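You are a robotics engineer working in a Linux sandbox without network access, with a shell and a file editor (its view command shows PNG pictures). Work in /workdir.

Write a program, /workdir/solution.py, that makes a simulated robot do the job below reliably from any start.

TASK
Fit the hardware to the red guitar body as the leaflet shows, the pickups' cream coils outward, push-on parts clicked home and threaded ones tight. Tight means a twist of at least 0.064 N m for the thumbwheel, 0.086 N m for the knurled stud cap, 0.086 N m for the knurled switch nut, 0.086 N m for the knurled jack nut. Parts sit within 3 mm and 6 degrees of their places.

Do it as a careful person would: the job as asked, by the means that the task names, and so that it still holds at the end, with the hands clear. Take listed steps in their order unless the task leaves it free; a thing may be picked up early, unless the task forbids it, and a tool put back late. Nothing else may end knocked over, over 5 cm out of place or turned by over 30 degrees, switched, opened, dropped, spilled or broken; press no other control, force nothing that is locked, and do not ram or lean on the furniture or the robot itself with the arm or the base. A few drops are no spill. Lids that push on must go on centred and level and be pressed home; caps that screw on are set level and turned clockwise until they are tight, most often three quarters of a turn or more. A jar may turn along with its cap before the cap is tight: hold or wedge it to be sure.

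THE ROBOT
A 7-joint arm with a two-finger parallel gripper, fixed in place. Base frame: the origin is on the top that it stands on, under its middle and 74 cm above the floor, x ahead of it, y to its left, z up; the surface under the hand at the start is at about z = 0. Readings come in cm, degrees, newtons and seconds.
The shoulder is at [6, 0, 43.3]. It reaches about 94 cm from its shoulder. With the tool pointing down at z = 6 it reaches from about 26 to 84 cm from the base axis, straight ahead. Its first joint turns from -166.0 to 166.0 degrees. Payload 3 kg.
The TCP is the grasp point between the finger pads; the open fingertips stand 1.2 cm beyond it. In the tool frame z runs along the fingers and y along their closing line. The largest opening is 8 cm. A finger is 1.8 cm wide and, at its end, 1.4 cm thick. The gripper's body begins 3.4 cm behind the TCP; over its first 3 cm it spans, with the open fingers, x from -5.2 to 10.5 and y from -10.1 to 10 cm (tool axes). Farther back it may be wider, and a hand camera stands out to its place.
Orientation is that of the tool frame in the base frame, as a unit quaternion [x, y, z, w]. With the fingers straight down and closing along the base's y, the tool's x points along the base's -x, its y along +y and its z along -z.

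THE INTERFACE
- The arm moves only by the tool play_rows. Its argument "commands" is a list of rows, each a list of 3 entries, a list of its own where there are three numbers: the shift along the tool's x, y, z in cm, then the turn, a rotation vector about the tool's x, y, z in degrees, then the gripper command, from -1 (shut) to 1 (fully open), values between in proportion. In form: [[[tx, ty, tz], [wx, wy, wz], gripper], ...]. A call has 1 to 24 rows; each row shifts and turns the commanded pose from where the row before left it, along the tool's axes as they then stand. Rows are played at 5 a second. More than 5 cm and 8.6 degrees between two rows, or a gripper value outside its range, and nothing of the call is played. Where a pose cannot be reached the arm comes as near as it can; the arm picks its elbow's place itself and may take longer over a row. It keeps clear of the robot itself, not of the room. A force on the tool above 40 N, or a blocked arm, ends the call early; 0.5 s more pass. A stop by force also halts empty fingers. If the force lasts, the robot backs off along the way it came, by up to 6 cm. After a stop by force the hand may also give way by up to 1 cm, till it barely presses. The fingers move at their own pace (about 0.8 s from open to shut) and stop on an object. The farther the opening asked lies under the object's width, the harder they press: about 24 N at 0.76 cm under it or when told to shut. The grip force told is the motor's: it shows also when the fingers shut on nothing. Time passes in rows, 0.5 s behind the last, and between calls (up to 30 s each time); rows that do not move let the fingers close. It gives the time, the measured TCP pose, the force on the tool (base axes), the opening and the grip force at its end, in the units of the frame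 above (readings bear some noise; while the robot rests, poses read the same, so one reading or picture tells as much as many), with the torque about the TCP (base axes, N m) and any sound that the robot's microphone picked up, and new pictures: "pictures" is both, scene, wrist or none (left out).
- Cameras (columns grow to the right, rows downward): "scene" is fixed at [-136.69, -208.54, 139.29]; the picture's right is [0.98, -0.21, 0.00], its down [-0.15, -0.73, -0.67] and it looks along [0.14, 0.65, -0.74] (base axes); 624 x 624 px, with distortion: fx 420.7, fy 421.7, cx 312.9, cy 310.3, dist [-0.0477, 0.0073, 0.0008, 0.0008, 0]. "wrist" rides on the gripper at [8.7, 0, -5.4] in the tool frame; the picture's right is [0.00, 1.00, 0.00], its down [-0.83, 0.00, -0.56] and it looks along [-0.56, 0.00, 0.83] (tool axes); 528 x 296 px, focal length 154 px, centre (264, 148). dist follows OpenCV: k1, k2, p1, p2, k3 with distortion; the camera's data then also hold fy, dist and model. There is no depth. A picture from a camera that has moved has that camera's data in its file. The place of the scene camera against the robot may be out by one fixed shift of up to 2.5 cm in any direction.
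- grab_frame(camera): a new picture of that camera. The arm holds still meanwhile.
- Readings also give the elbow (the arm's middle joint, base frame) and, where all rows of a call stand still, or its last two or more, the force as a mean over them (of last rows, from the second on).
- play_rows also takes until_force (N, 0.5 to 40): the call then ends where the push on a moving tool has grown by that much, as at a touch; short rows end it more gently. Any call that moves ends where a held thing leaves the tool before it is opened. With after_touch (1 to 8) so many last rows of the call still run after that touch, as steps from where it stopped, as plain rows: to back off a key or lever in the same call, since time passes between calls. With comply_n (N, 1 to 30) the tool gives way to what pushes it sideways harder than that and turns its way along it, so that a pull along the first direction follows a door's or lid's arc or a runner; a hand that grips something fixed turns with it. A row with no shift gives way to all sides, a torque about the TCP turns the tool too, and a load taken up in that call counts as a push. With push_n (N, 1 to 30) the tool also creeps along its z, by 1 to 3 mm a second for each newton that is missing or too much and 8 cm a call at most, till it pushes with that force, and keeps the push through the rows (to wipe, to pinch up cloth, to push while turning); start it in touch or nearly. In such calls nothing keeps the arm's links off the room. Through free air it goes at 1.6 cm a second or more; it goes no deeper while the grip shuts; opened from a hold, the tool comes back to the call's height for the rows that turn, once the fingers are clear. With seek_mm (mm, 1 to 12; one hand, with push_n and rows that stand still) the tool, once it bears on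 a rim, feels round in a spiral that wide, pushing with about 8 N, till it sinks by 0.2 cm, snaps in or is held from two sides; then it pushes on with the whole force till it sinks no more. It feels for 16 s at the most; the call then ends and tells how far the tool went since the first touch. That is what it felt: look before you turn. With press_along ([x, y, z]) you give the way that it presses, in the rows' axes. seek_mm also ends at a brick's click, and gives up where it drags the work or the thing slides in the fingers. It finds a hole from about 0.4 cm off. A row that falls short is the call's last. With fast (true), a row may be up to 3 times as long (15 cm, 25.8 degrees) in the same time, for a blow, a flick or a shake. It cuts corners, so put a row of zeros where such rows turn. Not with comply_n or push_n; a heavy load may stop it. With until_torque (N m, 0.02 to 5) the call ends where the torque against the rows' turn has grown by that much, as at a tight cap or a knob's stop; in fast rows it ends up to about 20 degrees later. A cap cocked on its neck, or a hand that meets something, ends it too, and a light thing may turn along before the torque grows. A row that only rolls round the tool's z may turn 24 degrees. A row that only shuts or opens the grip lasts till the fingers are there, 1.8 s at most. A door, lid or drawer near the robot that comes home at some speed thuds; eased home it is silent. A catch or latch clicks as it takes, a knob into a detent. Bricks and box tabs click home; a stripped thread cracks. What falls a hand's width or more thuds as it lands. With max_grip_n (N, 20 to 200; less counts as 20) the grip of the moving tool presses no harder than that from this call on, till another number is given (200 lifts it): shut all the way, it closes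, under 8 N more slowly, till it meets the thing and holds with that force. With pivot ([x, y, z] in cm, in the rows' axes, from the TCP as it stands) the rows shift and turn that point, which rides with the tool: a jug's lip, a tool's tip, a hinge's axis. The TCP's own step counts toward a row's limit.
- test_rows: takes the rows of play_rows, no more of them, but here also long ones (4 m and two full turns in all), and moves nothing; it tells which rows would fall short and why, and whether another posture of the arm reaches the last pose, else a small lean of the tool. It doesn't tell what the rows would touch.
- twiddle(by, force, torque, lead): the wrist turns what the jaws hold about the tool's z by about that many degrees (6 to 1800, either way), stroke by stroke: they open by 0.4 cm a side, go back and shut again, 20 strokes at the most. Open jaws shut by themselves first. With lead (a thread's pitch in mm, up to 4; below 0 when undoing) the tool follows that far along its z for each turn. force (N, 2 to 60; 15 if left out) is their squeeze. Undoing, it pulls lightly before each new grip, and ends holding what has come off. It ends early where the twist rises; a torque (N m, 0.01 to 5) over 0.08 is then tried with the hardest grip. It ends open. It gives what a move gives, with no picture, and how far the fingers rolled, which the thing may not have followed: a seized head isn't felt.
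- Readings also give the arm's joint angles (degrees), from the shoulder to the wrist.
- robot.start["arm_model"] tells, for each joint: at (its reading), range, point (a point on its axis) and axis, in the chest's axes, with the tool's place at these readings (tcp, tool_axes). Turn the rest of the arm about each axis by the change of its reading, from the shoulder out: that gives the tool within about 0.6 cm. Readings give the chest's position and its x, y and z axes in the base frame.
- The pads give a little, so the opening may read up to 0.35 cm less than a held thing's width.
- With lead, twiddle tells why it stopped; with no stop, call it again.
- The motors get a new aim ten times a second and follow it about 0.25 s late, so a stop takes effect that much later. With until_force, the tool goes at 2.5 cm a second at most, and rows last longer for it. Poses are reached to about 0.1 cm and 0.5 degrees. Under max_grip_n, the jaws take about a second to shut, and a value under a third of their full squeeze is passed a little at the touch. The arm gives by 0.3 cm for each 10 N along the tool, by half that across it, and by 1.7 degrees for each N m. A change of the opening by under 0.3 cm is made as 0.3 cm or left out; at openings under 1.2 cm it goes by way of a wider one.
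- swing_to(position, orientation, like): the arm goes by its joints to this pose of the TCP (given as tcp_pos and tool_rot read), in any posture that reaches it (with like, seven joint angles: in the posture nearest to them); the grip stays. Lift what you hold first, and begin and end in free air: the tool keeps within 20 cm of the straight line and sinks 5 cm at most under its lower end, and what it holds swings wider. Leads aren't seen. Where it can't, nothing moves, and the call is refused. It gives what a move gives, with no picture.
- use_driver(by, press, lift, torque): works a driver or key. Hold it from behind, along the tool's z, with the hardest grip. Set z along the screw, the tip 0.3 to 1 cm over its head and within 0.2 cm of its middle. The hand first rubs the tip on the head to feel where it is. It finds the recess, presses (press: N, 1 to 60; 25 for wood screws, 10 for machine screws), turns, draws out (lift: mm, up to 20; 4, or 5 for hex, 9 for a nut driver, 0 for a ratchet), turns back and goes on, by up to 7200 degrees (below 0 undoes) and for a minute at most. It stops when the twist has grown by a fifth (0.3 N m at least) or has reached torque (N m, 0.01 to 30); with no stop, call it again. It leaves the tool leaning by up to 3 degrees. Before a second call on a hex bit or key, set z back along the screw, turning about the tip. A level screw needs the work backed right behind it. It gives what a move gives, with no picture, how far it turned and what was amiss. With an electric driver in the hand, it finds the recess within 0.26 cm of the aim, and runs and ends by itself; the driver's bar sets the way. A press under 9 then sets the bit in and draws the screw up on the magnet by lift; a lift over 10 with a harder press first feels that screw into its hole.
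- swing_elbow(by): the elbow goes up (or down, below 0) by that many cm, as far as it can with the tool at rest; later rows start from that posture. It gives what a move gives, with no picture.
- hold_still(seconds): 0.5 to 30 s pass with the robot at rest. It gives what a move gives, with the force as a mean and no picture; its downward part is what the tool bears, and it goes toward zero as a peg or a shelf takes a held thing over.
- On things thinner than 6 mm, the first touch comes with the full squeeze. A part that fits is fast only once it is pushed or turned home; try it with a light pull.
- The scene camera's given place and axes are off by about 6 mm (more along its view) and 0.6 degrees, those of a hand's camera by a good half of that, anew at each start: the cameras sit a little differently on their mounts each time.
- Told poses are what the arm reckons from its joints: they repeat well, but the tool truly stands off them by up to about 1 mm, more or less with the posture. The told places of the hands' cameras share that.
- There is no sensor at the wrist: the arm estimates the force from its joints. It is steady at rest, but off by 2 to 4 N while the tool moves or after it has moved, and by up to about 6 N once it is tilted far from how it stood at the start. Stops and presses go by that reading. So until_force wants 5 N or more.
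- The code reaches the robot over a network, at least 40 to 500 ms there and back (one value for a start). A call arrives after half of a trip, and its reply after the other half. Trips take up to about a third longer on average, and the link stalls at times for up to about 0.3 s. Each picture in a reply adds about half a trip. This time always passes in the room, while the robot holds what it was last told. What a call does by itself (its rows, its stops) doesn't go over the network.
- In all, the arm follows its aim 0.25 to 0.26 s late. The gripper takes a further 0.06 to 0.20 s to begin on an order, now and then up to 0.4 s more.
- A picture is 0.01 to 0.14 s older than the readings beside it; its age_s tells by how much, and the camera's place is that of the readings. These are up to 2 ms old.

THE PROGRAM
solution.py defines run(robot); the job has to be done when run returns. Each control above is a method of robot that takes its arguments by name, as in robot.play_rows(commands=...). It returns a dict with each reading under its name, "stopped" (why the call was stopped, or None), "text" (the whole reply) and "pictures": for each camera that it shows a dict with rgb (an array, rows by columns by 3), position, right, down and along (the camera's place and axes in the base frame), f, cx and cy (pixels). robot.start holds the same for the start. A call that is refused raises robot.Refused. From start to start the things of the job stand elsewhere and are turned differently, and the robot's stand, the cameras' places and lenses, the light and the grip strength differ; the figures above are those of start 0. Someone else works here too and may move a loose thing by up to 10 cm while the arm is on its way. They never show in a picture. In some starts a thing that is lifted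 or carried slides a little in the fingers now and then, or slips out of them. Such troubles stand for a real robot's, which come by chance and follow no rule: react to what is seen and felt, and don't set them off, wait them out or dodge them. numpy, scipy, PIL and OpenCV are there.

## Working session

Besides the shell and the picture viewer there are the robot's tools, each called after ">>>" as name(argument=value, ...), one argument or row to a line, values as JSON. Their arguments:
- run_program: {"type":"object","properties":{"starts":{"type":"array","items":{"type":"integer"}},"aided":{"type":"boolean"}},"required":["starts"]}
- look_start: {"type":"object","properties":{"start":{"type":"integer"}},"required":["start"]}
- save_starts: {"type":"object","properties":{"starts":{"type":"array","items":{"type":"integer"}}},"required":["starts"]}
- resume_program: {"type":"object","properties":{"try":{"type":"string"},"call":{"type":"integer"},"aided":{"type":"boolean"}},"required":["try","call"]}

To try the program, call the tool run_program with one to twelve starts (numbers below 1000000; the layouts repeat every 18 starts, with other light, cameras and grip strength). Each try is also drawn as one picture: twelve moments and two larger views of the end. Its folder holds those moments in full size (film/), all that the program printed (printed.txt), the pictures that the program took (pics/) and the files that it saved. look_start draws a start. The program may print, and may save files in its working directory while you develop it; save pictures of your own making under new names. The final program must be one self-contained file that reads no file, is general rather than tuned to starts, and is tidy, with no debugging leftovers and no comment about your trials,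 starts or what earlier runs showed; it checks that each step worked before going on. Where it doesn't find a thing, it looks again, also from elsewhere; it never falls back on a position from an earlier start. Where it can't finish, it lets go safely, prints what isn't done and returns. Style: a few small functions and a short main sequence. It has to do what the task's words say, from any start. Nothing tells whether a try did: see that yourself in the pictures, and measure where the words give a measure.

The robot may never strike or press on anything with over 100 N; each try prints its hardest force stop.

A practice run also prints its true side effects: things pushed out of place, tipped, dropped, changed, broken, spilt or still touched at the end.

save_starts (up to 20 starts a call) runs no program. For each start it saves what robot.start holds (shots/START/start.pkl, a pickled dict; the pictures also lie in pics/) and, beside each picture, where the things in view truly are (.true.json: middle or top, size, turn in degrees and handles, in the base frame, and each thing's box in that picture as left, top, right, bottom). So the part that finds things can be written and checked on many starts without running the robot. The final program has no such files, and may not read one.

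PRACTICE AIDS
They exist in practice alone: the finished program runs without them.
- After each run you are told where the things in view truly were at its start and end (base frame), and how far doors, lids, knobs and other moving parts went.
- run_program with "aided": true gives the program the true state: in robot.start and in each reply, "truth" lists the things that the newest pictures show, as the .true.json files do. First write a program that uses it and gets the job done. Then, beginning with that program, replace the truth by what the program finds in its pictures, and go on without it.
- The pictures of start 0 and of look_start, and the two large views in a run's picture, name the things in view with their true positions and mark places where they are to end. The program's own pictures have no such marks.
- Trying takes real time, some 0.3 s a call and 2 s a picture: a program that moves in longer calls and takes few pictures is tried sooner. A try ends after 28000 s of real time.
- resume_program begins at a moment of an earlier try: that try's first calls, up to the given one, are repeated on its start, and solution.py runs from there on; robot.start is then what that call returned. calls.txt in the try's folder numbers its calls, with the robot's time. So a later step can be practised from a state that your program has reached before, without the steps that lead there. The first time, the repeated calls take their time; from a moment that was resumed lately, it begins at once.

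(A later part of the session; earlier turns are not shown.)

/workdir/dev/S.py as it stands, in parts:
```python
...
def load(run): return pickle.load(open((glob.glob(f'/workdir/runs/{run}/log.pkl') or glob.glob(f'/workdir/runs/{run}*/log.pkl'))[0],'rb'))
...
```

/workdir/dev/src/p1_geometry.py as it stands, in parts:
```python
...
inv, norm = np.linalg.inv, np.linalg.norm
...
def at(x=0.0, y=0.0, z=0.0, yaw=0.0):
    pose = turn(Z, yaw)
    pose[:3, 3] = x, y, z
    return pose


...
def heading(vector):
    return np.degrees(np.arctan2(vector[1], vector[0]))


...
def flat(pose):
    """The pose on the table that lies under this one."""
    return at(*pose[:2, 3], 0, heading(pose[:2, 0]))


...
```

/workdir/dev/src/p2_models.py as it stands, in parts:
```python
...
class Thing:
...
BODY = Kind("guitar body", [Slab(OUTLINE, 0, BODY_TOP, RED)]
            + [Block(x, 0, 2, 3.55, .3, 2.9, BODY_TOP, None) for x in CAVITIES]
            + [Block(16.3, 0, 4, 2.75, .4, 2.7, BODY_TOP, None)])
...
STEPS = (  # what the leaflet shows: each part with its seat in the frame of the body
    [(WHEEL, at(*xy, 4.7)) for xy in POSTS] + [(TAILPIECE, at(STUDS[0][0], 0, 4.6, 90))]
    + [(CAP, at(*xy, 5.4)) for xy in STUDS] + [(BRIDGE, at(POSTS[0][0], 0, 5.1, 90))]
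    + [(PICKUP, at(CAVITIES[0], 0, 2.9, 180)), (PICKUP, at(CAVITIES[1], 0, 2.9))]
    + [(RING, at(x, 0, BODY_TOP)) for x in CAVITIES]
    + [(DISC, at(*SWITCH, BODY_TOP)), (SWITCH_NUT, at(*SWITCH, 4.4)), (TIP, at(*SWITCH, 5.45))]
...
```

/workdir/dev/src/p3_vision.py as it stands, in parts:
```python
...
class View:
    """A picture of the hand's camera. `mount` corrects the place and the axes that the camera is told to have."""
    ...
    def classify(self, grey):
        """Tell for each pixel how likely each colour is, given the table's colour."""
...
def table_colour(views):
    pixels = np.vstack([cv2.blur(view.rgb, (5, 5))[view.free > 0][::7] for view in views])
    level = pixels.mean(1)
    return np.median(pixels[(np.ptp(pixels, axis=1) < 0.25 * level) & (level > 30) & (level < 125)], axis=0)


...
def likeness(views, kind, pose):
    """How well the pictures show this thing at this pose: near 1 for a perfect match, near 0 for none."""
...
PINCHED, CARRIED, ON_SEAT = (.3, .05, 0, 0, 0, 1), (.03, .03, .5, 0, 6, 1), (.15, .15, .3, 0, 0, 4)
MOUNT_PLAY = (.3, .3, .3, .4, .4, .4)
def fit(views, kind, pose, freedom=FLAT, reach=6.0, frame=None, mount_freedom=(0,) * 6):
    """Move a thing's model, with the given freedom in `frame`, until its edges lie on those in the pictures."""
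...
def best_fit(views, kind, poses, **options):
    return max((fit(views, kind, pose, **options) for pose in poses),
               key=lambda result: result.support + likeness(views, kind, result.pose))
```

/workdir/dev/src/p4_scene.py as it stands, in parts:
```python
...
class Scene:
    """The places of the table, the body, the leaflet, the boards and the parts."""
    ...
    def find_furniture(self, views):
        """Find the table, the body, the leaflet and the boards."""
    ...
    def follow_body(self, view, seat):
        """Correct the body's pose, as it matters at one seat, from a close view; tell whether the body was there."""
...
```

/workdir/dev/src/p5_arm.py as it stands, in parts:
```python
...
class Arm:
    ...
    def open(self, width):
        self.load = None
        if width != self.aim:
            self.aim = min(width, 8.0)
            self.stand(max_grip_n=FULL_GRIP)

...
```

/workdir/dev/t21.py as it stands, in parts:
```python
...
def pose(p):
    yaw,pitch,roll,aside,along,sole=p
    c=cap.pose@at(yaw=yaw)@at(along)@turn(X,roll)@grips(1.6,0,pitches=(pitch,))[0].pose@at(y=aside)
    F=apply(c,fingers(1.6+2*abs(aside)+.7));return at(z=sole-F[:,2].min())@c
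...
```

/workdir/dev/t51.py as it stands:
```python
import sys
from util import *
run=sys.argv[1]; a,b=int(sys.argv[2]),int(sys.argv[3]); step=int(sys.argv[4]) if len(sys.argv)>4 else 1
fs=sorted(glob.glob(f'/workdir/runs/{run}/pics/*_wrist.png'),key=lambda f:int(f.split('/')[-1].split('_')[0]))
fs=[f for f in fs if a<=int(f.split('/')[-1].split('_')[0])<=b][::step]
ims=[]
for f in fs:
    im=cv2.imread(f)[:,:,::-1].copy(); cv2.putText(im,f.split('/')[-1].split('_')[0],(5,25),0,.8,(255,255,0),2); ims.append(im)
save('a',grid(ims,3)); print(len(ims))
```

View /workdir/pics/b.png

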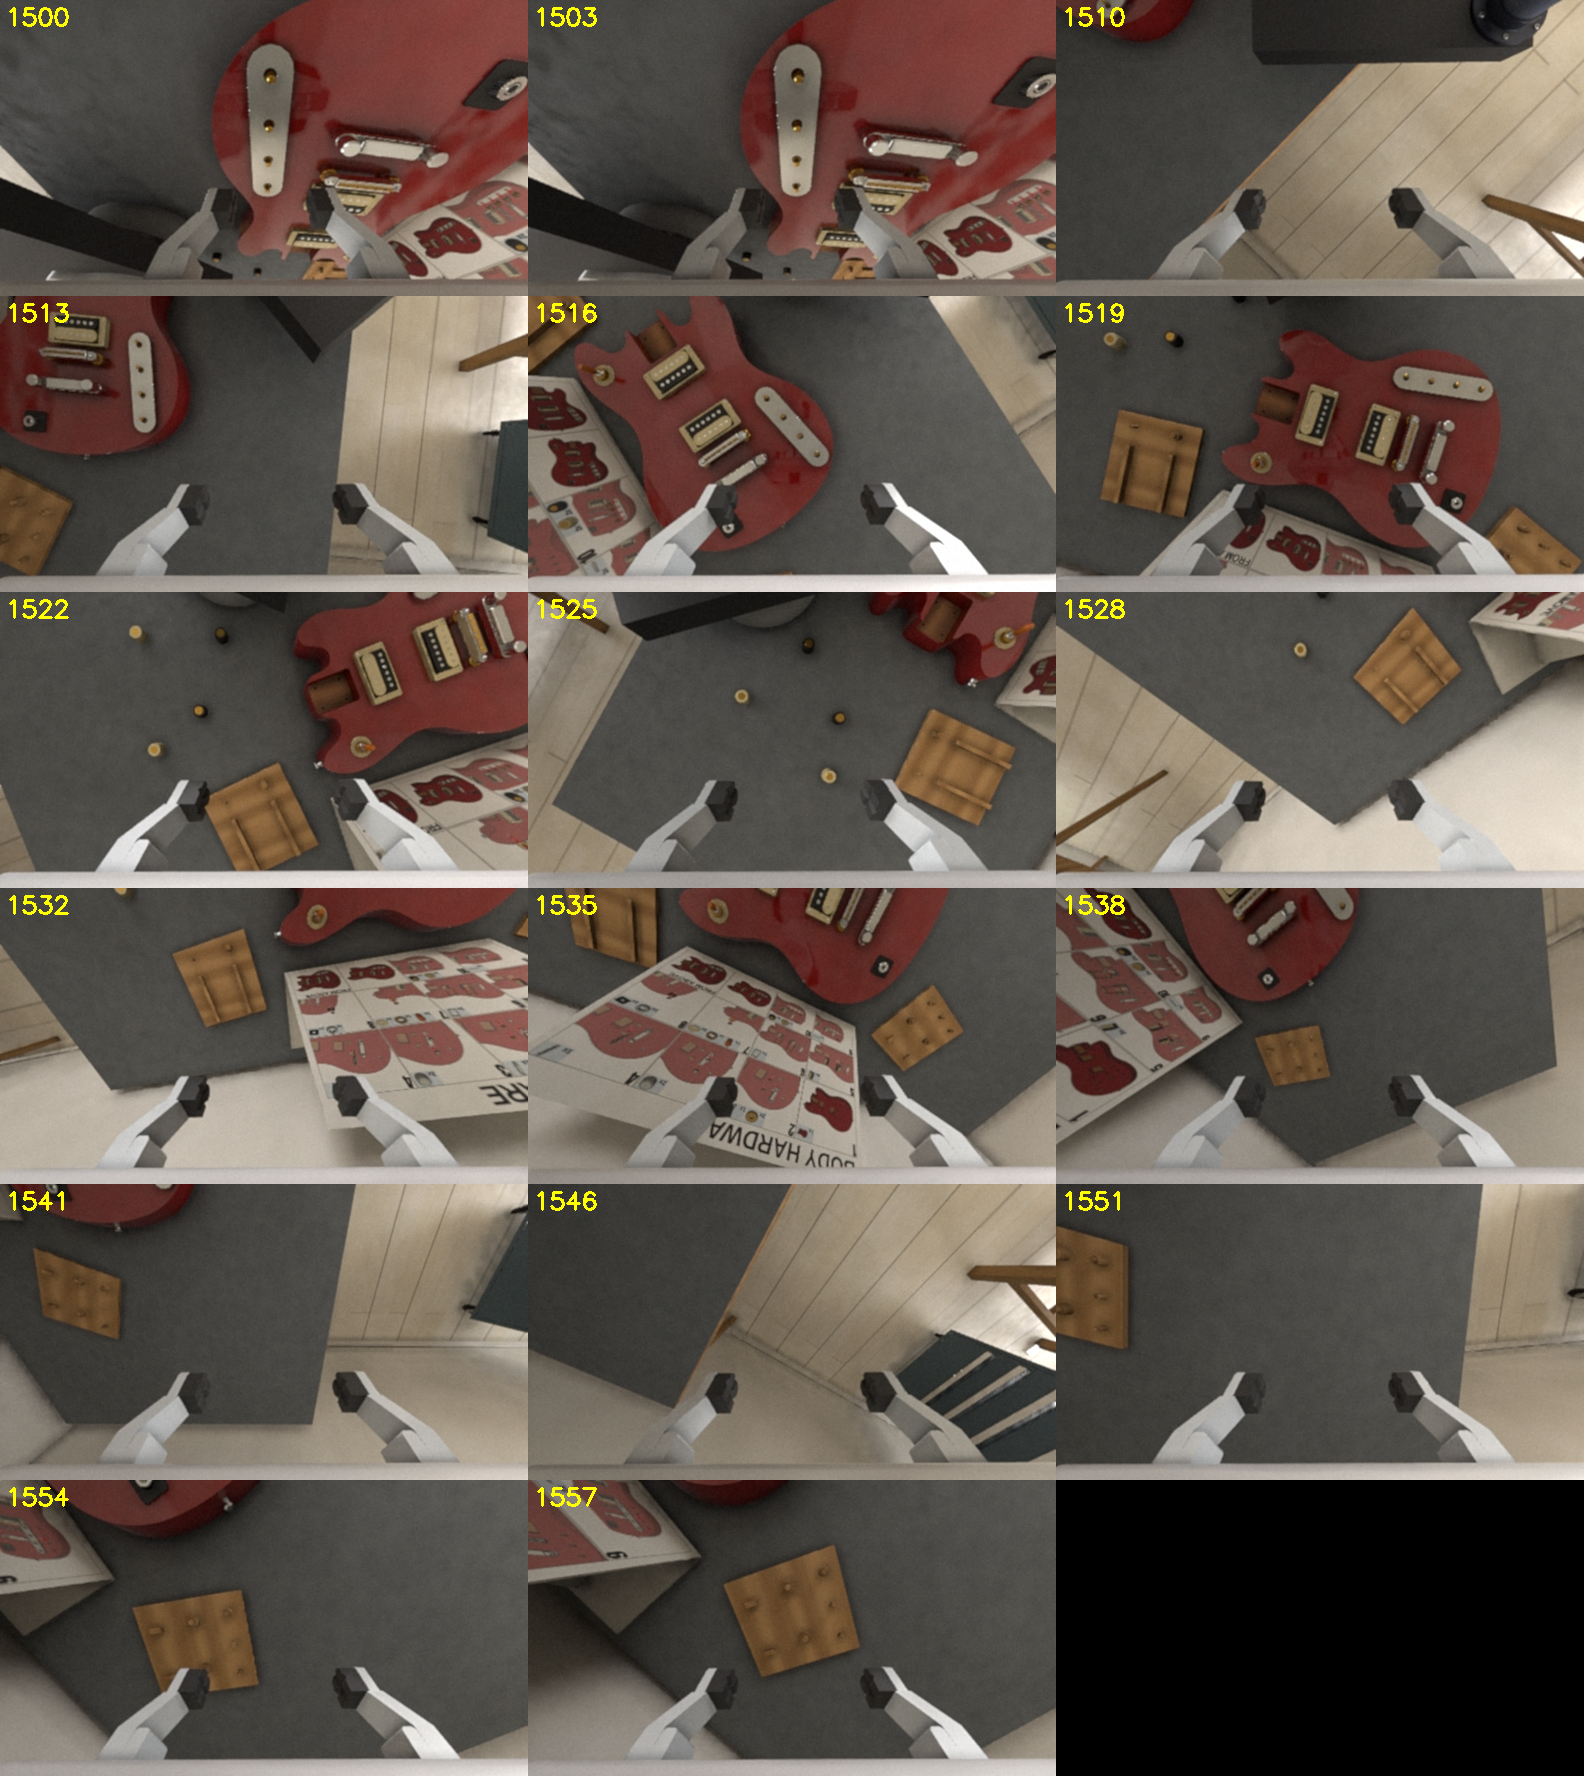

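```bash
cd /workdir/dev; cat S.py; cat src/p3_vision.py; cat ../runs/052_start97/pics/1500_wrist.json
```

```text
from util import *
import time
for f in sorted(glob.glob('/workdir/dev/src/p[0-9]*.py')): exec(compile(open(f).read(),f,'exec'))
def dbg(*a): pass
def off(*a): return ''
where=attitude=off
TRUTH=json.load(open('/workdir/dev/truth.json'))
NAMES={'thumbwheel':WHEEL,'tailpiece':TAILPIECE,'knurled stud cap':CAP,'saddle bridge':BRIDGE,'pickup':PICKUP,'pickup ring':RING,'switch disc':DISC,'knurled switch nut':SWITCH_NUT,'switch tip':TIP,'jack plate':JACK_PLATE,'knurled jack nut':JACK_NUT,'control plate':CONTROL_PLATE,'tone knob':CREAM_KNOB,'volume knob':BLACK_KNOB,'guitar body':BODY,'parts board':BOARD,'leaflet':LEAFLET}
def tpose(t):
    k=NAMES[t['name']]
    if k is TIP: return at(*t['centre'][:2],round(t['centre'][2]-.5,1),t['yaw']+90)
    if k is LEAFLET: return at(*t['centre'][:2],0,t['yaw'])@at(0,-9.65)
    return at(*t['centre'][:2],t['foot_top_z'][0],t['yaw'])
def mkview(l):
    T=np.eye(4);T[:3,:3]=l['R'];T[:3,3]=l['tcp'];return View(l['pic'],T,l.get('width',8))
def err(k,a,b):
    d=inv(b)@a;return np.r_[a[:2,3]-b[:2,3],0 if k.period==15 else wrap(heading(d[:2,0]),k.period)]
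BYNAME={k.name:k for k in NAMES.values()}
def scene(s):
    d=pickle.load(open('/workdir/dev/scenes.pkl','rb'))[s];sc=Scene()
    sc.table=Thing(Kind('table',[Block(*d['table'][0])]),d['table'][1]);sc.body=Thing(BODY,d['body']);sc.leaflet=Thing(LEAFLET,d['leaflet'])
    sc.boards=[Thing(BOARD,p) for p in d['boards']];sc.loose=[Thing(BYNAME[n],p) for n,p in d['loose']];return sc
def crop(l,P,half=30,z=4):
    v=mkview(l);v.mount=l['mount'] if l.get('mount') is not None else np.zeros(6);u=v.pixels(np.array(P,float))
    M=np.float32([[z,0,half*z-u[0]*z],[0,z,half*z-u[1]*z]]);return cv2.warpAffine(l['pic']['rgb'],M,(2*half*z,2*half*z),flags=cv2.INTER_CUBIC)
def runs(pat): return sorted(os.path.basename(d) for d in glob.glob(f'/workdir/runs/{pat}*'))
def load(run): return pickle.load(open((glob.glob(f'/workdir/runs/{run}/log.pkl') or glob.glob(f'/workdir/runs/{run}*/log.pkl'))[0],'rb'))
def states(run): return pickle.load(open(f'/workdir/runs/{run}/states.pkl','rb'))

# ---------------------------------------------------------------- seeing

class View:
    """A picture of the hand's camera. `mount` corrects the place and the axes that the camera is told to have."""

    def __init__(self, picture, tool, opening):
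        self.rgb, self.tool = picture["rgb"].astype(np.float32), tool
        self.focal, self.centre = picture["f"], np.array([picture["cx"], picture["cy"]]) - 0.5
        self.told = at(*picture["position"])
        self.told[:3, :3] = Rotation.from_matrix(np.c_[picture["right"], picture["down"], picture["along"]]).as_matrix()
        self.mount, self.shares = np.zeros(6), None
        self.free = np.zeros(self.rgb.shape[:2], np.float32)
        self.free[2:int(0.89 * len(self.free)), 2:-2] = 1
        for side, (near, far) in product((-1, 1), (((1.15, 1.6), (-.9, 1.9)), ((-.9, 1.9), (-3.4, 4.2)))):
            self.hide(apply(tool, [(x, side * (opening / 2 + y), z) for x in (-1.15, 1.15) for z, thick in (near, far)
                                   for y in (max(-.12, thick - 2.5), thick)]))
        self.past_fingers = self.free.copy()
        for block in STAND.blocks:
            self.hide(block.hull(.3))

    @property
    def camera(self):
        return self.told @ motion(self.mount)

    def pixels(self, points, camera=None):
        local = apply(inv(self.camera if camera is None else camera), points)
        return local[..., :2] / np.maximum(local[..., 2:], 0.05) * self.focal + self.centre

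    def cover(self, points):
        """The part of the picture that the hull of these points covers."""
        points, mask = points[apply(inv(self.camera), points)[:, 2] > 0.5], np.zeros_like(self.free)
        if len(points) > 2:
            cv2.fillConvexPoly(mask, cv2.convexHull(self.pixels(points).round().astype(np.int32)), 1)
        return mask

    def hide(self, points):
        self.free *= 1 - self.cover(points)

    def of_hand(self):
        """The same view for looking at what the fingers hold, which nothing else can hide."""
        view = copy(self)
        view.free = self.past_fingers
        return view

    def classify(self, grey):
        """Tell for each pixel how likely each colour is, given the table's colour."""
        tint = tints(self.rgb, grey)
        bare = (np.abs(tint) < (.45, .08, .1)).all(-1) & (self.free > 0)
        if bare.mean() > 0.1:
            tint[..., 0] -= np.median(tint[bare, 0])
        tint[..., 1:] = cv2.GaussianBlur(tint[..., 1:], (0, 0), 0.6)
        fits = np.stack([1 / (1 + (((tint - mean) / (.22, .08, .12)) ** 2).sum(-1) / 6) ** 4 for mean in TINTS])
        fits /= fits.sum(0)
        level = np.ascontiguousarray(tint[..., 0])
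        ground = cv2.morphologyEx(cv2.blur(level, (2, 2)), cv2.MORPH_OPEN, np.ones((7, 7)))
        light, pale = 1 - fits[TABLE] - fits[BLACK], fits[BRASS] + fits[CREAM] + fits[CHROME]
        glint = fits[CHROME] + fits[TABLE] * np.clip((level - ground - .12) / .15, 0, 1)
        self.shares = np.uint8(.5 + 255 * np.array([*fits, light, pale, glint]))

    def share(self, colour, pixels):
        """How likely a colour is at these pixels."""
        return sample(self.shares[colour], pixels) / 255


def tints(rgb, grey):
    return np.float32((np.log(rgb + 8) - np.log(grey + 8)) @ [(1 / 3, 1, 0), (1 / 3, -1, 1), (1 / 3, 0, -1)])


def table_colour(views):
    pixels = np.vstack([cv2.blur(view.rgb, (5, 5))[view.free > 0][::7] for view in views])
    level = pixels.mean(1)
    return np.median(pixels[(np.ptp(pixels, axis=1) < 0.25 * level) & (level > 30) & (level < 125)], axis=0)


def sample(image, pixels):
    shape = pixels.shape[:-1]
    pixels = pixels.reshape(-1, shape[-1], 2).astype(np.float32)
    return cv2.remap(image, pixels, None, cv2.INTER_LINEAR).reshape(shape + image.shape[2:])


def blend(views, points, colours):
    """How likely the colours are at these points, and how well the points are seen; near, steep views count most."""
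    total, weights = np.zeros((len(colours),) + points.shape[:-1]), np.zeros(points.shape[:-1])
    for view in views:
        pixels, rays = view.pixels(points), view.camera[:3, 3] - points
        weight = sample(view.free, pixels) * (30 * rays[..., 2] / (rays ** 2).sum(-1)) ** 4
        total += [weight * view.share(colour, pixels) for colour in colours]
        weights += weight
    return total / (weights + 1e-4), weights


@lru_cache(None)
def pattern(kind, step):
    """For each colour on a thing's top, points with weights: positive on that colour, negative around it."""
    rim = np.vstack([block.rim() for block in kind.blocks])
    reach = np.ceil((np.abs(rim).max(0) + 5 * step + .6) / step)
    xy = lattice(*(np.arange(-n, n + 1) * step for n in reach))
    paint, level = np.full(xy.shape[:2], -1), np.full(xy.shape[:2], kind.blocks[0].top)
    for block in kind.blocks:
        inside = block.outside(xy) < 0
        paint[inside], level[inside] = -1 if block.colour is None else block.colour, block.top
    layers = {}
    for colour in set(paint.flat) - {-1}:
        own = paint == colour
        around = ~own & (cv2.distanceTransform(np.uint8(~own), cv2.DIST_L2, 5) * step < .45 + 2 * step)
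        layers[colour] = raised(xy, level)[own | around], (own / own.sum() - around / around.sum())[own | around]
    return layers


def grain(kind):
    """Spacing at which a thing is searched for."""
    return 0.5 if np.abs(kind.blocks[0].rim()).max() > 8.2 else 0.2


def ranked(hits):
    return sorted(hits, key=lambda hit: -hit[0])


def search(views, kind, low, high, height, allowed):
    """The best matches of a thing that stands at this height within a rectangle, as (score, pose), best first."""
    step, layers = grain(kind), pattern(kind, grain(kind) / 2)
    xy = lattice(*(np.arange(a, b, step) for a, b in zip(low, high)))
    if not xy.size:
        return []
    top = np.mean([np.average(points[:, 2], weights=weights > 0) for points, weights in layers.values()])
    maps, seen = blend(views, raised(xy, height + top), list(layers))
    seen = np.float32(seen > .01)
    nearby = cv2.blur(seen, (25, 25)) + 1e-3
    maps = [np.where(seen, image, cv2.blur(image * seen, (25, 25)) / nearby) for image in maps]
    reach = int(max(norm(points[:, :2], axis=1).max() for points, _ in layers.values()) / step) + 2
    edges = (np.arange(-reach, reach + 2) - .5) * step
    best, yaws = np.zeros(seen.shape), np.zeros(seen.shape)
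    for yaw in np.arange(0, kind.period, ROUND if kind.period == ROUND else np.clip(200 // reach, 3, 15)):
        score = 0
        for image, (points, weights) in zip(maps, layers.values()):
            kernel = np.histogram2d(*apply(at(yaw=yaw + .1), points)[:, :2].T + 1e-3, edges, weights=weights)[0]
            score = score + cv2.filter2D(np.float32(image), -1, kernel, borderType=cv2.BORDER_CONSTANT) / len(layers)
        yaws[score > best], best = yaw, np.maximum(best, score)
    peaks = (best == cv2.dilate(best, np.ones((7, 7)))) & (best * cv2.dilate(seen, np.ones((9, 9))) > 0.1)
    if peaks.any():
        peaks[peaks] = allowed(xy[peaks])
    return ranked((best[i, j], at(*xy[i, j], height, yaws[i, j])) for i, j in np.argwhere(peaks))[:40]


def silhouette_likeness(views, hull, colour):
    """How much more of a colour there is just inside the silhouette of a convex shape than just outside it."""
    sums = np.zeros((2, 2))
    for view in views:
        shape, brush = view.cover(hull), np.ones((7, 7))
        for side, band in enumerate((shape - cv2.erode(shape, brush), cv2.dilate(shape, brush) - shape)):
            sums[side] += (band * view.free * view.shares[colour]).sum() / 255, (band * view.free).sum()
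    return sums[:, 0] / (sums[:, 1] + 3) @ (1, -1)


def likeness(views, kind, pose):
    """How well the pictures show this thing at this pose: near 1 for a perfect match, near 0 for none."""
    if kind.hull is not None:
        return silhouette_likeness(views, apply(pose, kind.hull), kind.blocks[0].colour)
    scores = []
    for colour, (points, weights) in pattern(kind, grain(kind) / 2).items():
        (shown,), seen = blend(views, apply(pose, points), [colour])
        own, around = ((sign * weights > 0) & (seen > 1e-3) for sign in (1, -1))
        scores.append(shown[own].mean() - shown[around].mean() if own.sum() > 4 and around.sum() > 4 else 0)
    return np.mean(scores)


def outlines(kind, eye):
    """Edges of a thing seen from `eye`, all in its own frame: points, tangents, the colour inside and weights."""
    if kind.hull is not None:
        ahead = unit(kind.hull.mean(0) - eye)
        across = unit(np.cross(ahead, (.6, .8, 0)))
        sights = unit(kind.hull - eye) @ np.c_[across, np.cross(across, ahead)]
        order = cv2.convexHull(np.float32(sights * 100), returnPoints=False).ravel()
        loop = evenly(kind.hull[np.r_[order, order[0]]], 40)
        yield loop, unit(np.roll(loop, -1, 0) - np.roll(loop, 1, 0)), kind.blocks[0].colour, np.ones(len(loop))
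        return
    for block in kind.blocks:
        rim = raised(block.rim(), block.top)[::-1 if block.colour is None else 1]
        tangents = unit(np.roll(rim, -1, 0) - np.roll(rim, 1, 0))
        facing = (np.cross(tangents, (0, 0, 1)) * unit(eye - rim)).sum(1)
        weights = np.where(facing * (block.top - block.bottom) * (block in kind.solids) > .05, .25, 1.0)
        for other in kind.blocks:
            flush = (other.top, other.colour) == (block.top, block.colour)
            if other is not block and other.colour is not None and (other.top > block.top or flush):
                for z in (other.bottom, other.top):
                    sight = rim + (eye - rim) * (max(z, block.top) - block.top) / (eye[2] - block.top)
                    weights[other.outside(sight[:, :2]) < .06] = 0
            elif other is not block and other.colour is None and block.colour is not None:
                weights[other.outside(rim[:, :2]) < .3] = 0
        yield rim, tangents, kind.blocks[0].colour if block.colour is None else block.colour, weights


def edges_in(view, kind, pose, reach):
    """Look `reach` pixels to either side of each edge of the model for the edge in the picture."""
    found, steps = [], np.arange(-reach - 2, reach + 2.01, .25)
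    for points, tangents, colour, weights in outlines(kind, apply(inv(pose), view.camera[:3, 3])):
        pixels = view.pixels(apply(pose, points))
        along = unit(view.pixels(apply(pose, points + .01 * tangents)) - pixels + 1e-9)
        normals = along[:, ::-1] * (-1, 1)
        lines = pixels[:, None] + normals[:, None] * steps[:, None]
        profile = sum(sample(view.rgb, lines + k * along[:, None]) for k in (-.7, 0, .7)) / 3
        slope = norm(gaussian_filter1d(profile, 2.4, axis=1, order=1), axis=-1) * 4
        own = view.share(colour, lines)
        peak = (slope >= np.roll(slope, 1, 1)) & (slope >= np.roll(slope, -1, 1))
        merit = peak * np.sqrt(slope) * (np.maximum(np.roll(own, 5, 1) - np.roll(own, -5, 1), 0) + .05)
        best = 8 + np.argmax((merit * np.exp(-(steps / reach) ** 2))[:, 8:-8], axis=1)
        rows = np.arange(len(points))
        before, here, after = (slope[rows, best + k] for k in (-1, 0, 1))
        offsets = steps[best] + .25 * np.clip((before - after) / (2 * (before - 2 * here + after) - 1e-6), -1, 1)
        seen = (weights > 0) & (sample(view.free, lines)[:, 4:-4].min(1) > .99)
        seen &= apply(inv(view.camera) @ pose, points)[:, 2] > 1
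        strength = weights * peak[rows, best] * np.clip(here / 8, 0, 1)
        found.append(np.c_[points, pixels + normals * offsets[:, None], normals, strength, weights][seen])
    return np.vstack(found)


Fit = namedtuple("Fit", "pose mount support")
# How far a pose may be off, along and about the three axes.
FLAT, ASLANT = (1, 1, 0, 0, 0, 15), (1, 1, 1, 10, 10, 15)
PINCHED, CARRIED, ON_SEAT = (.3, .05, 0, 0, 0, 1), (.03, .03, .5, 0, 6, 1), (.15, .15, .3, 0, 0, 4)
MOUNT_PLAY = (.3, .3, .3, .4, .4, .4)


def fit(views, kind, pose, freedom=FLAT, reach=6.0, frame=None, mount_freedom=(0,) * 6):
    """Move a thing's model, with the given freedom in `frame`, until its edges lie on those in the pictures."""
    freedom, frame = np.r_[freedom, mount_freedom].astype(float), pose if frame is None else frame
    freedom[5] *= kind.period != ROUND
    free, state, mount = np.flatnonzero(freedom), np.zeros(12), views[0].mount

    def moved(state):
        return frame @ motion(state) @ inv(frame) @ pose

    def misfit(state, edges):
        return np.concatenate([
            ((view.pixels(apply(moved(state), seen[:, :3]), view.told @ motion(mount + state[6:])) - seen[:, 3:5])
             * seen[:, 5:7]).sum(1) for view, seen in zip(views, edges)])

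    for span in np.geomspace(reach, 1.5, 4):
        edges = [edges_in(view, kind, moved(state), span) for view in views]
        strength = np.concatenate([seen[:, 7] for seen in edges])
        for _ in range(4):
            errors = misfit(state, edges)
            slopes = np.stack([(misfit(state + 1e-3 * np.eye(12)[k], edges) - errors) / 1e-3 for k in free], 1)
            weights = strength / (1 + (errors / (span / 3)) ** 2) ** 2
            stiffness = slopes.T @ (slopes * weights[:, None]) + np.diag(freedom[free] ** -2)
            state[free] -= np.linalg.solve(stiffness, slopes.T @ (weights * errors) + state[free] / freedom[free] ** 2)
        for view in views:
            view.mount = mount + state[6:]
    return Fit(moved(state), mount + state[6:], weights.sum() / (sum(seen[:, 8].sum() for seen in edges) + 3))


def fit_silhouette(views, hull, pose):
    """Move a small orange shape until it best parts the pictures into inside and outside; give misfit and pose."""
    patches = []
    for view in views:
        pixels = view.pixels(apply(pose, hull).mean(0)).round() + lattice(*[np.arange(-14, 15)] * 2).reshape(1, -1, 2)
        pixels = pixels[:, sample(view.free, pixels)[0] > .5]
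        if pixels.size > 600:
            patches.append((view, pixels[0], np.log(sample(view.rgb, pixels)[0] + 8) @ (150, 0, -50)))

    def misfit(state):
        errors = [np.zeros(1)]
        for view, pixels, shown in patches:
            rim = view.pixels(apply(pose @ at(*state[:2], 0, 50 * state[2]), hull))
            rim = rim[cv2.convexHull(np.float32(rim), returnPoints=False).ravel()]
            outward = unit(np.roll(rim, -1, 0) - rim + 1e-9)[:, ::-1] * (1, -1)
            inside = expit((state[3] - ((pixels[:, None] - rim) * outward).sum(-1).max(1)) / .35)[:, None]
            shading = np.c_[np.ones(len(pixels)), pixels - pixels.mean(0)]
            basis = np.c_[shading * inside, shading * (1 - inside)]
            errors.append(shown - basis @ np.linalg.lstsq(basis, shown, rcond=None)[0])
        return np.concatenate(errors)

    result = least_squares(misfit, np.zeros(4), loss="soft_l1", f_scale=8, max_nfev=25)
    return result.cost, pose @ at(*result.x[:2], 0, 50 * result.x[2])


def as_pinched(view, pose):
    """The pose of the switch tip once the fingers have it: their pads lift it a little, and may hold it askew."""
    across = np.linspace(-.9, .9, 37)
    mouth = apply(pose, lattice((-.8, -.7, -.6), across, (.47,))[:, :, 0])
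    shown = np.log(sample(view.rgb, view.pixels(mouth)) + 8) @ (1, 0, -1)
    orange = np.clip(shown - np.median(shown[:, np.abs(across) > .78]) - .15, 0, .35)
    aside = np.clip((orange * across).sum() / (orange.sum() + 1), -.2, .2)
    return pose @ at(.4, 0, .08, -heading((1.1, aside))) @ at(-.4)


def edge_support(views, kind, pose):
    """How well the nearest views that show this place bear out the edges of a thing there."""
    showing = [view for view in views if sample(view.free, view.pixels(pose[None, None, :3, 3])) > .5]
    nearest = sorted(showing, key=lambda view: norm((view.camera - pose)[:3, 3]))[:3]
    return fit(nearest, kind, pose, reach=3).support if nearest else 0


def best_fit(views, kind, poses, **options):
    return max((fit(views, kind, pose, **options) for pose in poses),
               key=lambda result: result.support + likeness(views, kind, result.pose))

{"position": [41.5, 13.11, 17.32], "right": [0.8123, -0.5834, 0.0013], "down": [-0.4834, -0.6718, 0.5612], "along": [-0.3265, -0.4566, -0.8276], "f": 154.4, "cx": 264.0, "cy": 148.0, "age_s": 0.096}
```

```bash
cd /workdir/dev; cat src/p2_models.py; cat t44.py
```

```text
# ---------------------------------------------------------------- the things

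TABLE, RED, WOOD, BRASS, ORANGE, CREAM, CHROME, BLACK = range(8)
LIGHT, PALE, GLINT = 8, 9, 10  # all but TABLE and BLACK; BRASS, CREAM or CHROME; CHROME or a bright spot on grey
TINTS = np.array([  # log brightness, red over green and green over blue, each relative to the table
    (0, 0, 0), (-.18, .68, .06), (.03, .29, .40), (.1, .27, .76), (-.04, .53, .58), (.56, .1, .26),
    (.6, .03, .05), (-.68, .04, .05)])
BOARD_TOP, PEG_TOP, BODY_TOP = 0.8, 1.7, 4.2
BODY_LEVELS = (BODY_TOP, 2.8, 4.9)  # its top, its recesses, and the pickups with their rings
SURFACES = (0, BOARD_TOP, PEG_TOP, 2.7, 2.9, BODY_TOP, 4.4, 4.9, 5.2)  # all that a part may come to lie on
FINGERTIP = 1.2
ROUND = 15  # the period of a round thing: the step in which ways to take it are tried
LEANS = (0, -15, 15, -30, -45)  # pitches of the hand, the best first

# `pose` is the tool's, in the part's frame. With `aside`, the hand stands to one side and the jaws sweep the part in.
Grip = namedtuple("Grip", "pose width cost aside", defaults=[0.0])


@dataclass(eq=False)
class Kind:
    """A thing as it lies at rest: the origin is under its middle."""
    name: str
    blocks: list
    period: int = 360                  # it looks the same after this turn
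    grips: list = field(default_factory=list)
    rack: "Kind" = None                # what it waits on, if that is part of a board
    drop: float = 0.0                  # it may be let go this far over its seat,
    tilts: tuple = (0,)                # and leaning to one side by these angles
    rest: float = 0.0                  # how far over its seat it stands before it is pushed or turned home
    turns: int = 0                     # length of its thread
    torque: float = 0.0                # twist that counts as tight, N m
    twist_at: float = 0.0              # height of the TCP over its seat for the last turns
    click: float = 0.0                 # push that clicks it home, N
    presses: list = ()                 # ways to set the fingertips on it for that
    upend: np.ndarray = field(default_factory=lambda: np.eye(4))  # its frame, seen from its seat
    hull: np.ndarray = None            # points that span its silhouette, if it has no flat face on top
    righted: "Kind" = None             # if it has fallen over: how it lies after a quarter turn that lifts its +x side

    def __post_init__(self):
        self.solids = [block for block in self.blocks if block.colour is not None]
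        self.pits = [block for block in self.blocks if block.colour is None and block.bottom < block.top]
        self.points = np.vstack([raised(block.rim()[::2], z)
                                 for block in self.solids for z in (block.bottom, block.top)])
        self.radius, self.height = norm(self.points[:, :2], axis=1).max(), self.points[:, 2].max()

    def twist(self, degrees):
        """What a turn about the upright comes to for a thing of this shape."""
        return 0 if self.period == ROUND else wrap(degrees, self.period)


@dataclass(eq=False)
class Thing:
    kind: Kind
    pose: np.ndarray


def grips(width, sole, x=0.0, y=0.0, yaw=0.0, pitches=(0,), cost=0.0):
    """Ways to pinch a part at (x, y), with the lowest edge of the fingers `sole` over its foot."""
    ways = []
    for pitch in pitches:
        tool = pointing_down(pitch) @ at(-.6 * np.clip(pitch / 45, -1, 1), 0, -.8)
        lowest = apply(tool, [(-.9, 0, FINGERTIP), (.9, 0, FINGERTIP)])[:, 2].min()
        ways.append(Grip(at(x, y, sole - lowest, yaw) @ tool, width, cost + abs(pitch) / 10))
    return ways


@lru_cache(None)
def rough_grips(kind):
    """Further ways to get hold of a part in an awkward place, good only for moving it; the easiest first."""
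    ways = []
    for yaw in np.arange(0, 360, 7.5 if kind.radius < 2 else 90):
        long, width, _ = np.ptp(apply(at(yaw=-yaw), kind.points), axis=0)
        room = min(3.6 - width / 2, 2.8)
        for along, aside in product((0, -1, 1), (0, -.5, .5, -1, 1)):
            x, y = at(yaw=yaw)[:2, 0] * along * np.clip(long / 2 - 1.3, .5, 4)
            ways += [way._replace(aside=aside * room) for way in
                     grips(width, min(kind.height / 10, .15), x, y, yaw, (0, 25, -25, -45, -52),
                           cost=2 * abs(along) + abs(aside * room) + 2 * (kind is TIP) * width) if room > 0]
    return sorted(ways, key=lambda way: way.cost)


def lying(profile, lean):
    """Pose and surface points of a turned shape, given as (height, radius) pairs, that lies on its side."""
    length, radius = np.max(profile, axis=0)
    pose = at(z=radius - length * np.radians(lean) / 4) @ turn(Y, 90 - lean) @ at(z=-length / 2)
    return pose, apply(pose, np.vstack([spins(15)[:, :3, :3] @ (r, 0, z) for z, r in profile]))


def turning(width, middle):
    """Grips that let the hand tip a part over about the line between the fingers."""
    return grips(width, middle - .52, pitches=(-50,)) + grips(width, middle - .52, yaw=180, pitches=(30,))


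def round_tumbles(kind):
    """The ways in which a cap or a knob may lie after a fall: upright, on its side or upside down."""
    radius, height, colour, width = kind.radius, kind.height, kind.blocks[0].colour, kind.grips[0].width
    _, hull = lying([(0, radius), (height, radius)], 0)
    blocks = [Block(0, 0, height / 2, half * radius, .1, 0, top * radius, colour) for half, top in ((1, 1.4), (.3, 2))]
    on_side = Kind(kind.name, blocks, 360, turning(width, radius), hull=hull[hull[:, 2] > .7 * radius], righted=kind)
    blocks = [disc(radius, 0, height, colour), hole(.32, height)]
    return kind, on_side, Kind(kind.name, blocks, ROUND, turning(width, height / 2), righted=on_side)


def bar_tumbles(kind):
    """The same for the tailpiece or the bridge. These are too long to be tipped, and are rolled over by one end."""
    plate, height = kind.blocks[0], kind.height
    half_width, hold = plate.half_y, kind.blocks[-1].half_x - .3

    def by_an_end(thickness, middle):
        return [way for end in (-1, 1) for way in grips(thickness, middle - .52, 0, end * hold, end * 90, (-50,))]

    def rolled(block):
        middle, half = (block.bottom + block.top - height) / 2, (block.top - block.bottom) / 2
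        return Block(middle, 0, half, block.half_x - block.radius / 3, .05, 0, half_width + block.half_y,
                     block.colour if block.half_y > .3 else BRASS)

    on_side = Kind(kind.name, list(map(rolled, kind.solids)), 360, by_an_end(height, half_width), righted=kind)
    blocks = [Block(0, 0, half_width, plate.half_x, plate.radius, 0, height, plate.colour)]
    blocks += [hole(block.radius, height, 0, block.x) for block in kind.blocks if block.colour is None]
    upside_down = Kind(kind.name, blocks, 180, by_an_end(2 * half_width, height - plate.top / 2), righted=on_side)
    return kind, on_side, upside_down


def pickup_tumbles(kind):
    """The same for a pickup, whose base is bright."""
    blocks = [Block(.1, 0, .95, 3.1, .1, 0, 3.72, BLACK), Block(-1, 0, .15, 3.45, .05, 0, 3.8, GLINT)]
    on_side = Kind(kind.name, blocks, 360, turning(6.9, 1.9), righted=kind)
    blocks = [Block(0, 0, 1.9, 3.45, .1, 0, 2.3, CHROME)]
    return kind, on_side, Kind(kind.name, blocks, 180, turning(6.9, 1.15), righted=on_side)


def peg(radius):
    return Kind("peg", [disc(radius, BOARD_TOP - PEG_TOP, .7, WOOD)])


def rails(x, y, half_x, half_y):
    return Kind("rails", [Block(side * x, side * y, half_x, half_y, .05, BOARD_TOP - PEG_TOP, 0, WOOD)
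                          for side in (-1, 1)])


def on_peg(width, below):
    """Grips that reach below a part while it is on its peg, and grips for when it lies flat."""
    return grips(width, -below, pitches=(0, 15)) + grips(width, .03, pitches=(0, 15), cost=2)


WHEEL = Kind("thumbwheel", [disc(.88, 0, .4, BRASS), hole(.25, .4)], ROUND, on_peg(1.75, .5),
             rack=peg(.55), rest=.4, turns=6, torque=.064, twist_at=1.05)
TAILPIECE = Kind("tailpiece", [Block(0, 0, 5, .85, .85, 0, .8, CHROME), hole(.35, .8, -4.1), hole(.35, .8, 4.1),
                               Block(0, 0, 2.88, .69, .1, .8, 1.35, CHROME)], 180, grips(1.7, .15, pitches=LEANS))
CAP = Kind("stud cap", [disc(.8, 0, 1.05, GLINT), disc(.68, 1.05, 1.25, GLINT)], ROUND,
           grips(1.55, .4) + grips(1.55, .1, pitches=LEANS[1:]), rest=.33, turns=3, torque=.086, twist_at=1.95)
BRIDGE = Kind("bridge", [Block(0, 0, 4.3, .6, .6, 0, .7, PALE), hole(.24, .7, -3.7), hole(.24, .7, 3.7),
                         Block(0, 0, 3.1, .6, .1, .7, 1.0, PALE), Block(0, 0, 3.05, .22, .05, 1.0, 1.25, PALE)],
              180, grips(1.2, .15, pitches=LEANS))
PICKUP = Kind("pickup", [Block(-.95, 0, .95, 3.45, .95, 0, 2.3, BLACK), Block(.95, 0, .95, 3.45, .95, 0, 2.3, CREAM)]
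              + [disc(.27, 2.3, 2.3, CHROME, -.95, y) for y in np.arange(-2.5, 3)], 360,
              [way for yaw in range(0, 360, 90)
               for way in grips(3.8 if yaw % 180 else 6.9, 1.4, yaw=yaw, pitches=LEANS[:3])], drop=.6)
RING = Kind("pickup ring", [Block(0, 0, 2.3, 4.45, .4, 0, .7, CREAM), Block(0, 0, 1.93, 3.5, .1, .7, .7, None)], 180,
            grips(.9, .3, y=-3.98) + grips(.9, .3, y=3.98), rack=rails(0, 4, 3, .45), drop=.75, rest=.05, click=20,
            presses=grips(7.2, .7, pitches=LEANS) + grips(4.1, .7, yaw=90, pitches=LEANS, cost=4))
DISC = Kind("switch disc", [disc(1.7, 0, .2, CREAM), hole(.62, .2)], ROUND, on_peg(3.35, .2), rack=peg(.95), drop=.3)
SWITCH_NUT = Kind("switch nut", [disc(.98, 0, .6, BRASS), hole(.6, .6)], ROUND, on_peg(1.95, .3),
                  rack=peg(.8), rest=.52, turns=6, torque=.086, twist_at=1.38)
JACK_PLATE = Kind("jack plate", [Block(0, 0, 1.8, 1.8, .5, 0, .2, BLACK), hole(.5, .2)], 90, on_peg(3.6, .2),
                  rack=peg(.95), drop=.3)
JACK_NUT = Kind("jack nut", [disc(.83, 0, .6, CHROME), hole(.5, .6)], ROUND, on_peg(1.7, .3),
                rack=peg(.7), rest=.52, turns=6, torque=.086, twist_at=1.38)
CONTROL_PLATE = Kind("control plate", [Block(0, 0, 7.9, 1.7, 1.7, 0, .2, CHROME)]
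                     + [hole(.48, .2, x) for x in (-6, -2, 2, 6)], 180,
                     [way for x in (0, -4, 4, -6, 6) for way in grips(3.4, -.2, x, cost=abs(x) / 4)
                      + grips(3.4, .03, x, cost=3 + abs(x) / 4)], rack=rails(4, 0, .45, .95), drop=.8,
                     tilts=(0, -6, 6, -10, 10))
CREAM_KNOB, BLACK_KNOB = (
    Kind(name, [disc(1.2, 0, 1.2, colour), disc(1.1, 1.2, 1.4, colour), disc(.7, 1.4, 1.4, BRASS)], ROUND,
         grips(2.4, .7) + grips(2.4, .45, pitches=LEANS[1:]), drop=.2, rest=.1, click=14,
         presses=grips(0, 1.4, pitches=LEANS))
    for name, colour in (("cream knob", CREAM), ("black knob", BLACK)))
TIP_AT_REST, TIP_HULL = lying([(0, .37), (1.28, .51), (1.68, .3)], 5)
TIP = Kind("switch tip", [Block(0, 0, .85, .48, .4, 0, .95, ORANGE)], 360,
           [Grip(at(.3, 0, .52) @ pointing_down(-50) @ at(.6, 0, -.9), 1.0, 0)],
           rest=.3, click=20, presses=grips(0, 1.68, pitches=LEANS), upend=inv(TIP_AT_REST), hull=TIP_HULL)

TUMBLES = {ways[0].name: ways for ways in (*map(round_tumbles, (CAP, CREAM_KNOB, BLACK_KNOB)),
                                           *map(bar_tumbles, (TAILPIECE, BRIDGE)), pickup_tumbles(PICKUP))}
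OTHER_COLOUR = {CREAM_KNOB: BLACK_KNOB, BLACK_KNOB: CREAM_KNOB}

POSTS, STUDS = [(-5.91, 3.7), (-5.91, -3.7)], [(-10.51, 4.1), (-10.51, -4.1)]
SWITCH, JACK, CAVITIES = (15.08, 9.99), (-16.7, 6.6), (-1.53, 8.69)
CONTROLS = at(-8.72, -10.84, BODY_TOP, 8)
SHAFTS = [tuple(apply(CONTROLS, (x, 0, 0))[:2]) for x in (-6, -2, 2, 6)]
OUTLINE = [
    (19.0, 2.9), (17.9, 3.7), (16.9, 5.5), (17.73, 7.35), (20.48, 8.96), (21.52, 10.95), (20.16, 12.55),
    (16.25, 13.64), (11.04, 12.58), (6.38, 11.06), (1.75, 11.78), (-3.2, 14.66), (-9.1, 16.24), (-14.51, 15.21),
    (-18.44, 11.92), (-20.73, 6.88), (-21.41, .07), (-20.44, -6.79), (-18.15, -11.87), (-14.37, -15.13),
    (-9.42, -16.26), (-3.53, -14.91), (.65, -12.15), (4.86, -10.69), (9.48, -11.71), (13.57, -12.65), (17.19, -11.63),
    (18.18, -10.36), (17.62, -8.67), (15.69, -7.67), (14.41, -6.09), (15.28, -4.18), (17.7, -3.68), (19.1, -2.9)]
BODY = Kind("guitar body", [Slab(OUTLINE, 0, BODY_TOP, RED)]
            + [Block(x, 0, 2, 3.55, .3, 2.9, BODY_TOP, None) for x in CAVITIES]
            + [Block(16.3, 0, 4, 2.75, .4, 2.7, BODY_TOP, None)])
FITTINGS = Kind("fittings of the body", [disc(.45, BODY_TOP, 6.2, CHROME, *xy) for xy in POSTS + STUDS]
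                + [disc(.45, BODY_TOP, 5.4, BRASS, *xy) for xy in SHAFTS]
                + [disc(.6, BODY_TOP, 6.35, CHROME, *SWITCH), disc(.5, BODY_TOP, 5.05, CHROME, *JACK)]
                + [disc(.8, 1.4, 2.8, CHROME, *xy) for xy in ((-22, 0), (22.1, 10.8))])
BOARD = Kind("parts board", [Block(0, 0, 8, 8.5, .05, 0, BOARD_TOP, LIGHT)], 180)
LEAFLET_FOOT = Kind("leaflet", [Block(0, 0, 21, 7, .1, 0, 0, LIGHT)], 180)
LEAFLET = Kind("leaflet", [Block(0, 8.8 + z * .29, 22.5, 11.2 - z * .29, .1, z - 2, z, LIGHT) for z in range(2, 30, 2)],
               hull=np.array([(x, z * .577, z) for x in (-21, 21) for z in (0, 26.4)]))
STAND = Kind("robot stand", [disc(11, 0, 7, BLACK), Block(-2.42, 4.3, 17.08, 17.4, .1, 7, 10, BLACK),
                             Block(6, 0, 10.4, 9.6, 9.6, 10, 30, BLACK)])

SEARCH_ORDER = ([CONTROL_PLATE], [RING], [PICKUP], [TAILPIECE, BRIDGE], [DISC], [JACK_PLATE],
                [CREAM_KNOB, BLACK_KNOB, WHEEL, SWITCH_NUT, TIP, CAP, JACK_NUT])
STEPS = (  # what the leaflet shows: each part with its seat in the frame of the body
    [(WHEEL, at(*xy, 4.7)) for xy in POSTS] + [(TAILPIECE, at(STUDS[0][0], 0, 4.6, 90))]
    + [(CAP, at(*xy, 5.4)) for xy in STUDS] + [(BRIDGE, at(POSTS[0][0], 0, 5.1, 90))]
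    + [(PICKUP, at(CAVITIES[0], 0, 2.9, 180)), (PICKUP, at(CAVITIES[1], 0, 2.9))]
    + [(RING, at(x, 0, BODY_TOP)) for x in CAVITIES]
    + [(DISC, at(*SWITCH, BODY_TOP)), (SWITCH_NUT, at(*SWITCH, 4.4)), (TIP, at(*SWITCH, 5.45))]
    + [(JACK_PLATE, at(*JACK, BODY_TOP)), (JACK_NUT, at(*JACK, 4.4)), (CONTROL_PLATE, CONTROLS)]
    + [(kind, at(*xy, 4.6)) for kind, xy in zip((CREAM_KNOB, BLACK_KNOB) * 2, SHAFTS)])

# replay the surveys after failures: t44.py RUN [n]
from S import *
import sys
def unpack(d):
    sc=Scene();th=lambda ts:[Thing(BYNAME[n],np.array(p)) for n,p in ts]
    sc.table=Thing(Kind('table',[Block(*d['table'][0][:7],TABLE)]),np.array(d['table'][1]));sc.body=Thing(BODY,np.array(d['body']));sc.leaflet=Thing(LEAFLET,np.array(d['leaflet']))
    sc.boards,sc.loose,sc.racks,sc.steps_done=th(d['boards']),th(d['loose']),[Thing(t.kind.rack,t.pose) for t in th(d['pegs'])],STEPS[:d['done']];return sc
def groups(L):
    G=[]
    for i,l in enumerate(L):
        key=(l['by'][-2] if l['by'][-1]=='look_round' else None,l['step'])
        if key[0] and G and G[-1][0]==key and G[-1][1][-1]==i-1: G[-1][1].append(i)
        elif key[0]: G.append((key,[i]))
    return G
def views(L,idx,st,sc):
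    V=[mkview(L[i]) for i in idx]
    for v in V: v.mount=np.array(st['mount']);v.classify(np.array(st['grey'],'f4'));sc.shade(v)
    return V
if __name__=='__main__':
  for r in runs(sys.argv[1]):
    L=load(r);ST=states(r)
    for (by,step),idx in groups(L):
        if by!='survey' or step not in ST: continue
        sc=unpack(ST[step]);sc.body.pose=L[idx[-1]]['body'];kind=STEPS[step][0];sc.upset={kind.name};V=views(L,idx,ST[step],sc);t0=time.time()
        sc.find_parts(V,[k for k,_ in STEPS[step:]])
        tr=[t for i in idx for t in L[i]['truth'] if NAMES.get(t['name']) is kind]
        for t in sc.named(kind):
            u=min(tr,key=lambda u:norm(t.pose[:2,3]-u['centre'][:2]))
            print(r,step,kind.name,TUMBLES.get(kind.name,[kind]).index(t.kind),t.pose[:3,3],'true',u['centre'],u['foot_top_z'],u.get('tilt'),'WRONG'*int(norm(t.pose[:2,3]-u['centre'][:2])>.8),round(time.time()-t0),flush=True)
```

```bash
cd /workdir/dev; cat > P.py <<'EOF'
from S import *
CAMT=at(8.7,0,-5.4);CAMT[:3,:3]=Rotation.from_matrix(np.c_[(0,1,0),(-.83,0,-.56),(-.56,0,.83)]).as_matrix()
def nums(run): return sorted(int(f.split('/')[-1].split('_')[0]) for f in glob.glob(f'/workdir/runs/{run}/pics/*_wrist.png'))
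def pic(run,n):
    b=f'/workdir/runs/{run}/pics/{n:03d}_wrist';p=json.load(open(b+'.json'));p['rgb']=cv2.imread(b+'.png')[:,:,::-1].copy();return p
def pview(run,n,opening=8,grey=None,mount=None):
    p=pic(run,n);c=at(*p['position']);c[:3,:3]=Rotation.from_matrix(np.c_[p['right'],p['down'],p['along']]).as_matrix()
    v=View(p,c@inv(CAMT),opening)
    if mount is not None: v.mount=mount
    if grey is not None: v.classify(grey)
    return v
def boot(run):
    """scene, grey and mount from the run's first survey and calibration"""
    N=nums(run)[1:];V=[pview(run,n) for n in N[:40]]
    high=[v for v in V[:12]];grey=table_colour(high)
    for v in V: v.classify(grey)
    sc=Scene();sc.find_furniture(high);m=high[0].mount
    z=[v.tool[2,3] for v in V];i=next(i for i in range(12,36) if all(abs(z[i+k]-13)<.6 for k in range(4)))
    C=V[i:i+4]
    for v in C: v.mount=m
    r=fit(C,BODY,sc.body.pose,(1,1,.05,.1,.1,15),mount_freedom=MOUNT_PLAY);sc.body.pose=flat(r.pose)
    return sc,grey,r.mount
EOF
cat > t52.py <<'EOF'
from P import *
run='052_start97';sc,grey,m=boot(run);print(m,sc.body.pose[:2,3],heading(sc.body.pose[:2,0]))
sc.steps_done=STEPS[:15];kind,seat=STEPS[15]
def dbg(*a): print(*a)
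import S; S.dbg=dbg
for n in (1491,1500,1503):
  for dy in (0,-.5):
    s=deepcopy(sc);s.body=Thing(BODY,at(0,dy)@sc.body.pose);s.steps_done=sc.steps_done
    view=pview(run,n,4.5,grey,m)
    print(n,dy,s.follow_body(deepcopy(view),seat),s.body.pose[:2,3],heading(s.body.pose[:2,0]))
    due=s.body.pose@seat
    result=best_fit([view],kind,[due],freedom=ON_SEAT,frame=due);e=inv(due)@result.pose
    print('   ',e[:3,3],heading(e[:2,0]),result.support,likeness([view],kind,result.pose))
EOF
python t52.py; python t51.py 052_start97 1443 1500
```

```text
[-0.44  0.15  0.34 -0.82  0.12  0.04] [37.52 -7.46] -134.117172789928
body [0.96 0.11] -0.01 [ 0.01  0.   -4.84] support 0.41
1491 0 True [37.31 -7.44] -138.96055742801755
    [ 0.03 -0.02 -0.03] 0.06052171333848159 0.13232371792179515 0.05282075385176521
body [0.65 0.23] 0.05 [ 0.06 -0.03  0.44] support 0.55
1491 -0.5 True [38.28 -7.72] -133.6795707867401
    [ 0.16  0.05 -0.21] 0.09373844234037304 0.1329727107926415 0.016671381580948053
body [ 0.65 -0.26] 0.05 [ 0.03 -0.08 -0.16] support 0.69
1500 0 True [38.13 -7.72] -134.2795958392072
    [-0.19  0.04  0.41] 0.4975701908771694 0.5733640355743705 0.5883466208350112
body [0.65 0.24] 0.05 [ 0.03 -0.08 -0.16] support 0.68
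1500 -0.5 True [38.13 -7.72] -134.27520237334465
    [-0.19  0.04  0.41] 0.4956192534457366 0.5732822398283892 0.5883625890702552
body [ 0.67 -0.29] 0.06 [ 0.01 -0.11 -0.15] support 0.72
1503 0 True [38.15 -7.75] -134.27127767227682
    [-0.19  0.05  0.42] 0.5005616874663912 0.5867254990174773 0.6061049396978603
body [0.67 0.21] 0.06 [ 0.01 -0.11 -0.16] support 0.72
1503 -0.5 True [38.16 -7.75] -134.2736773962791
    [-0.18  0.05  0.42] 0.5035231320555399 0.5869373912663758 0.6061406597859272
12
```

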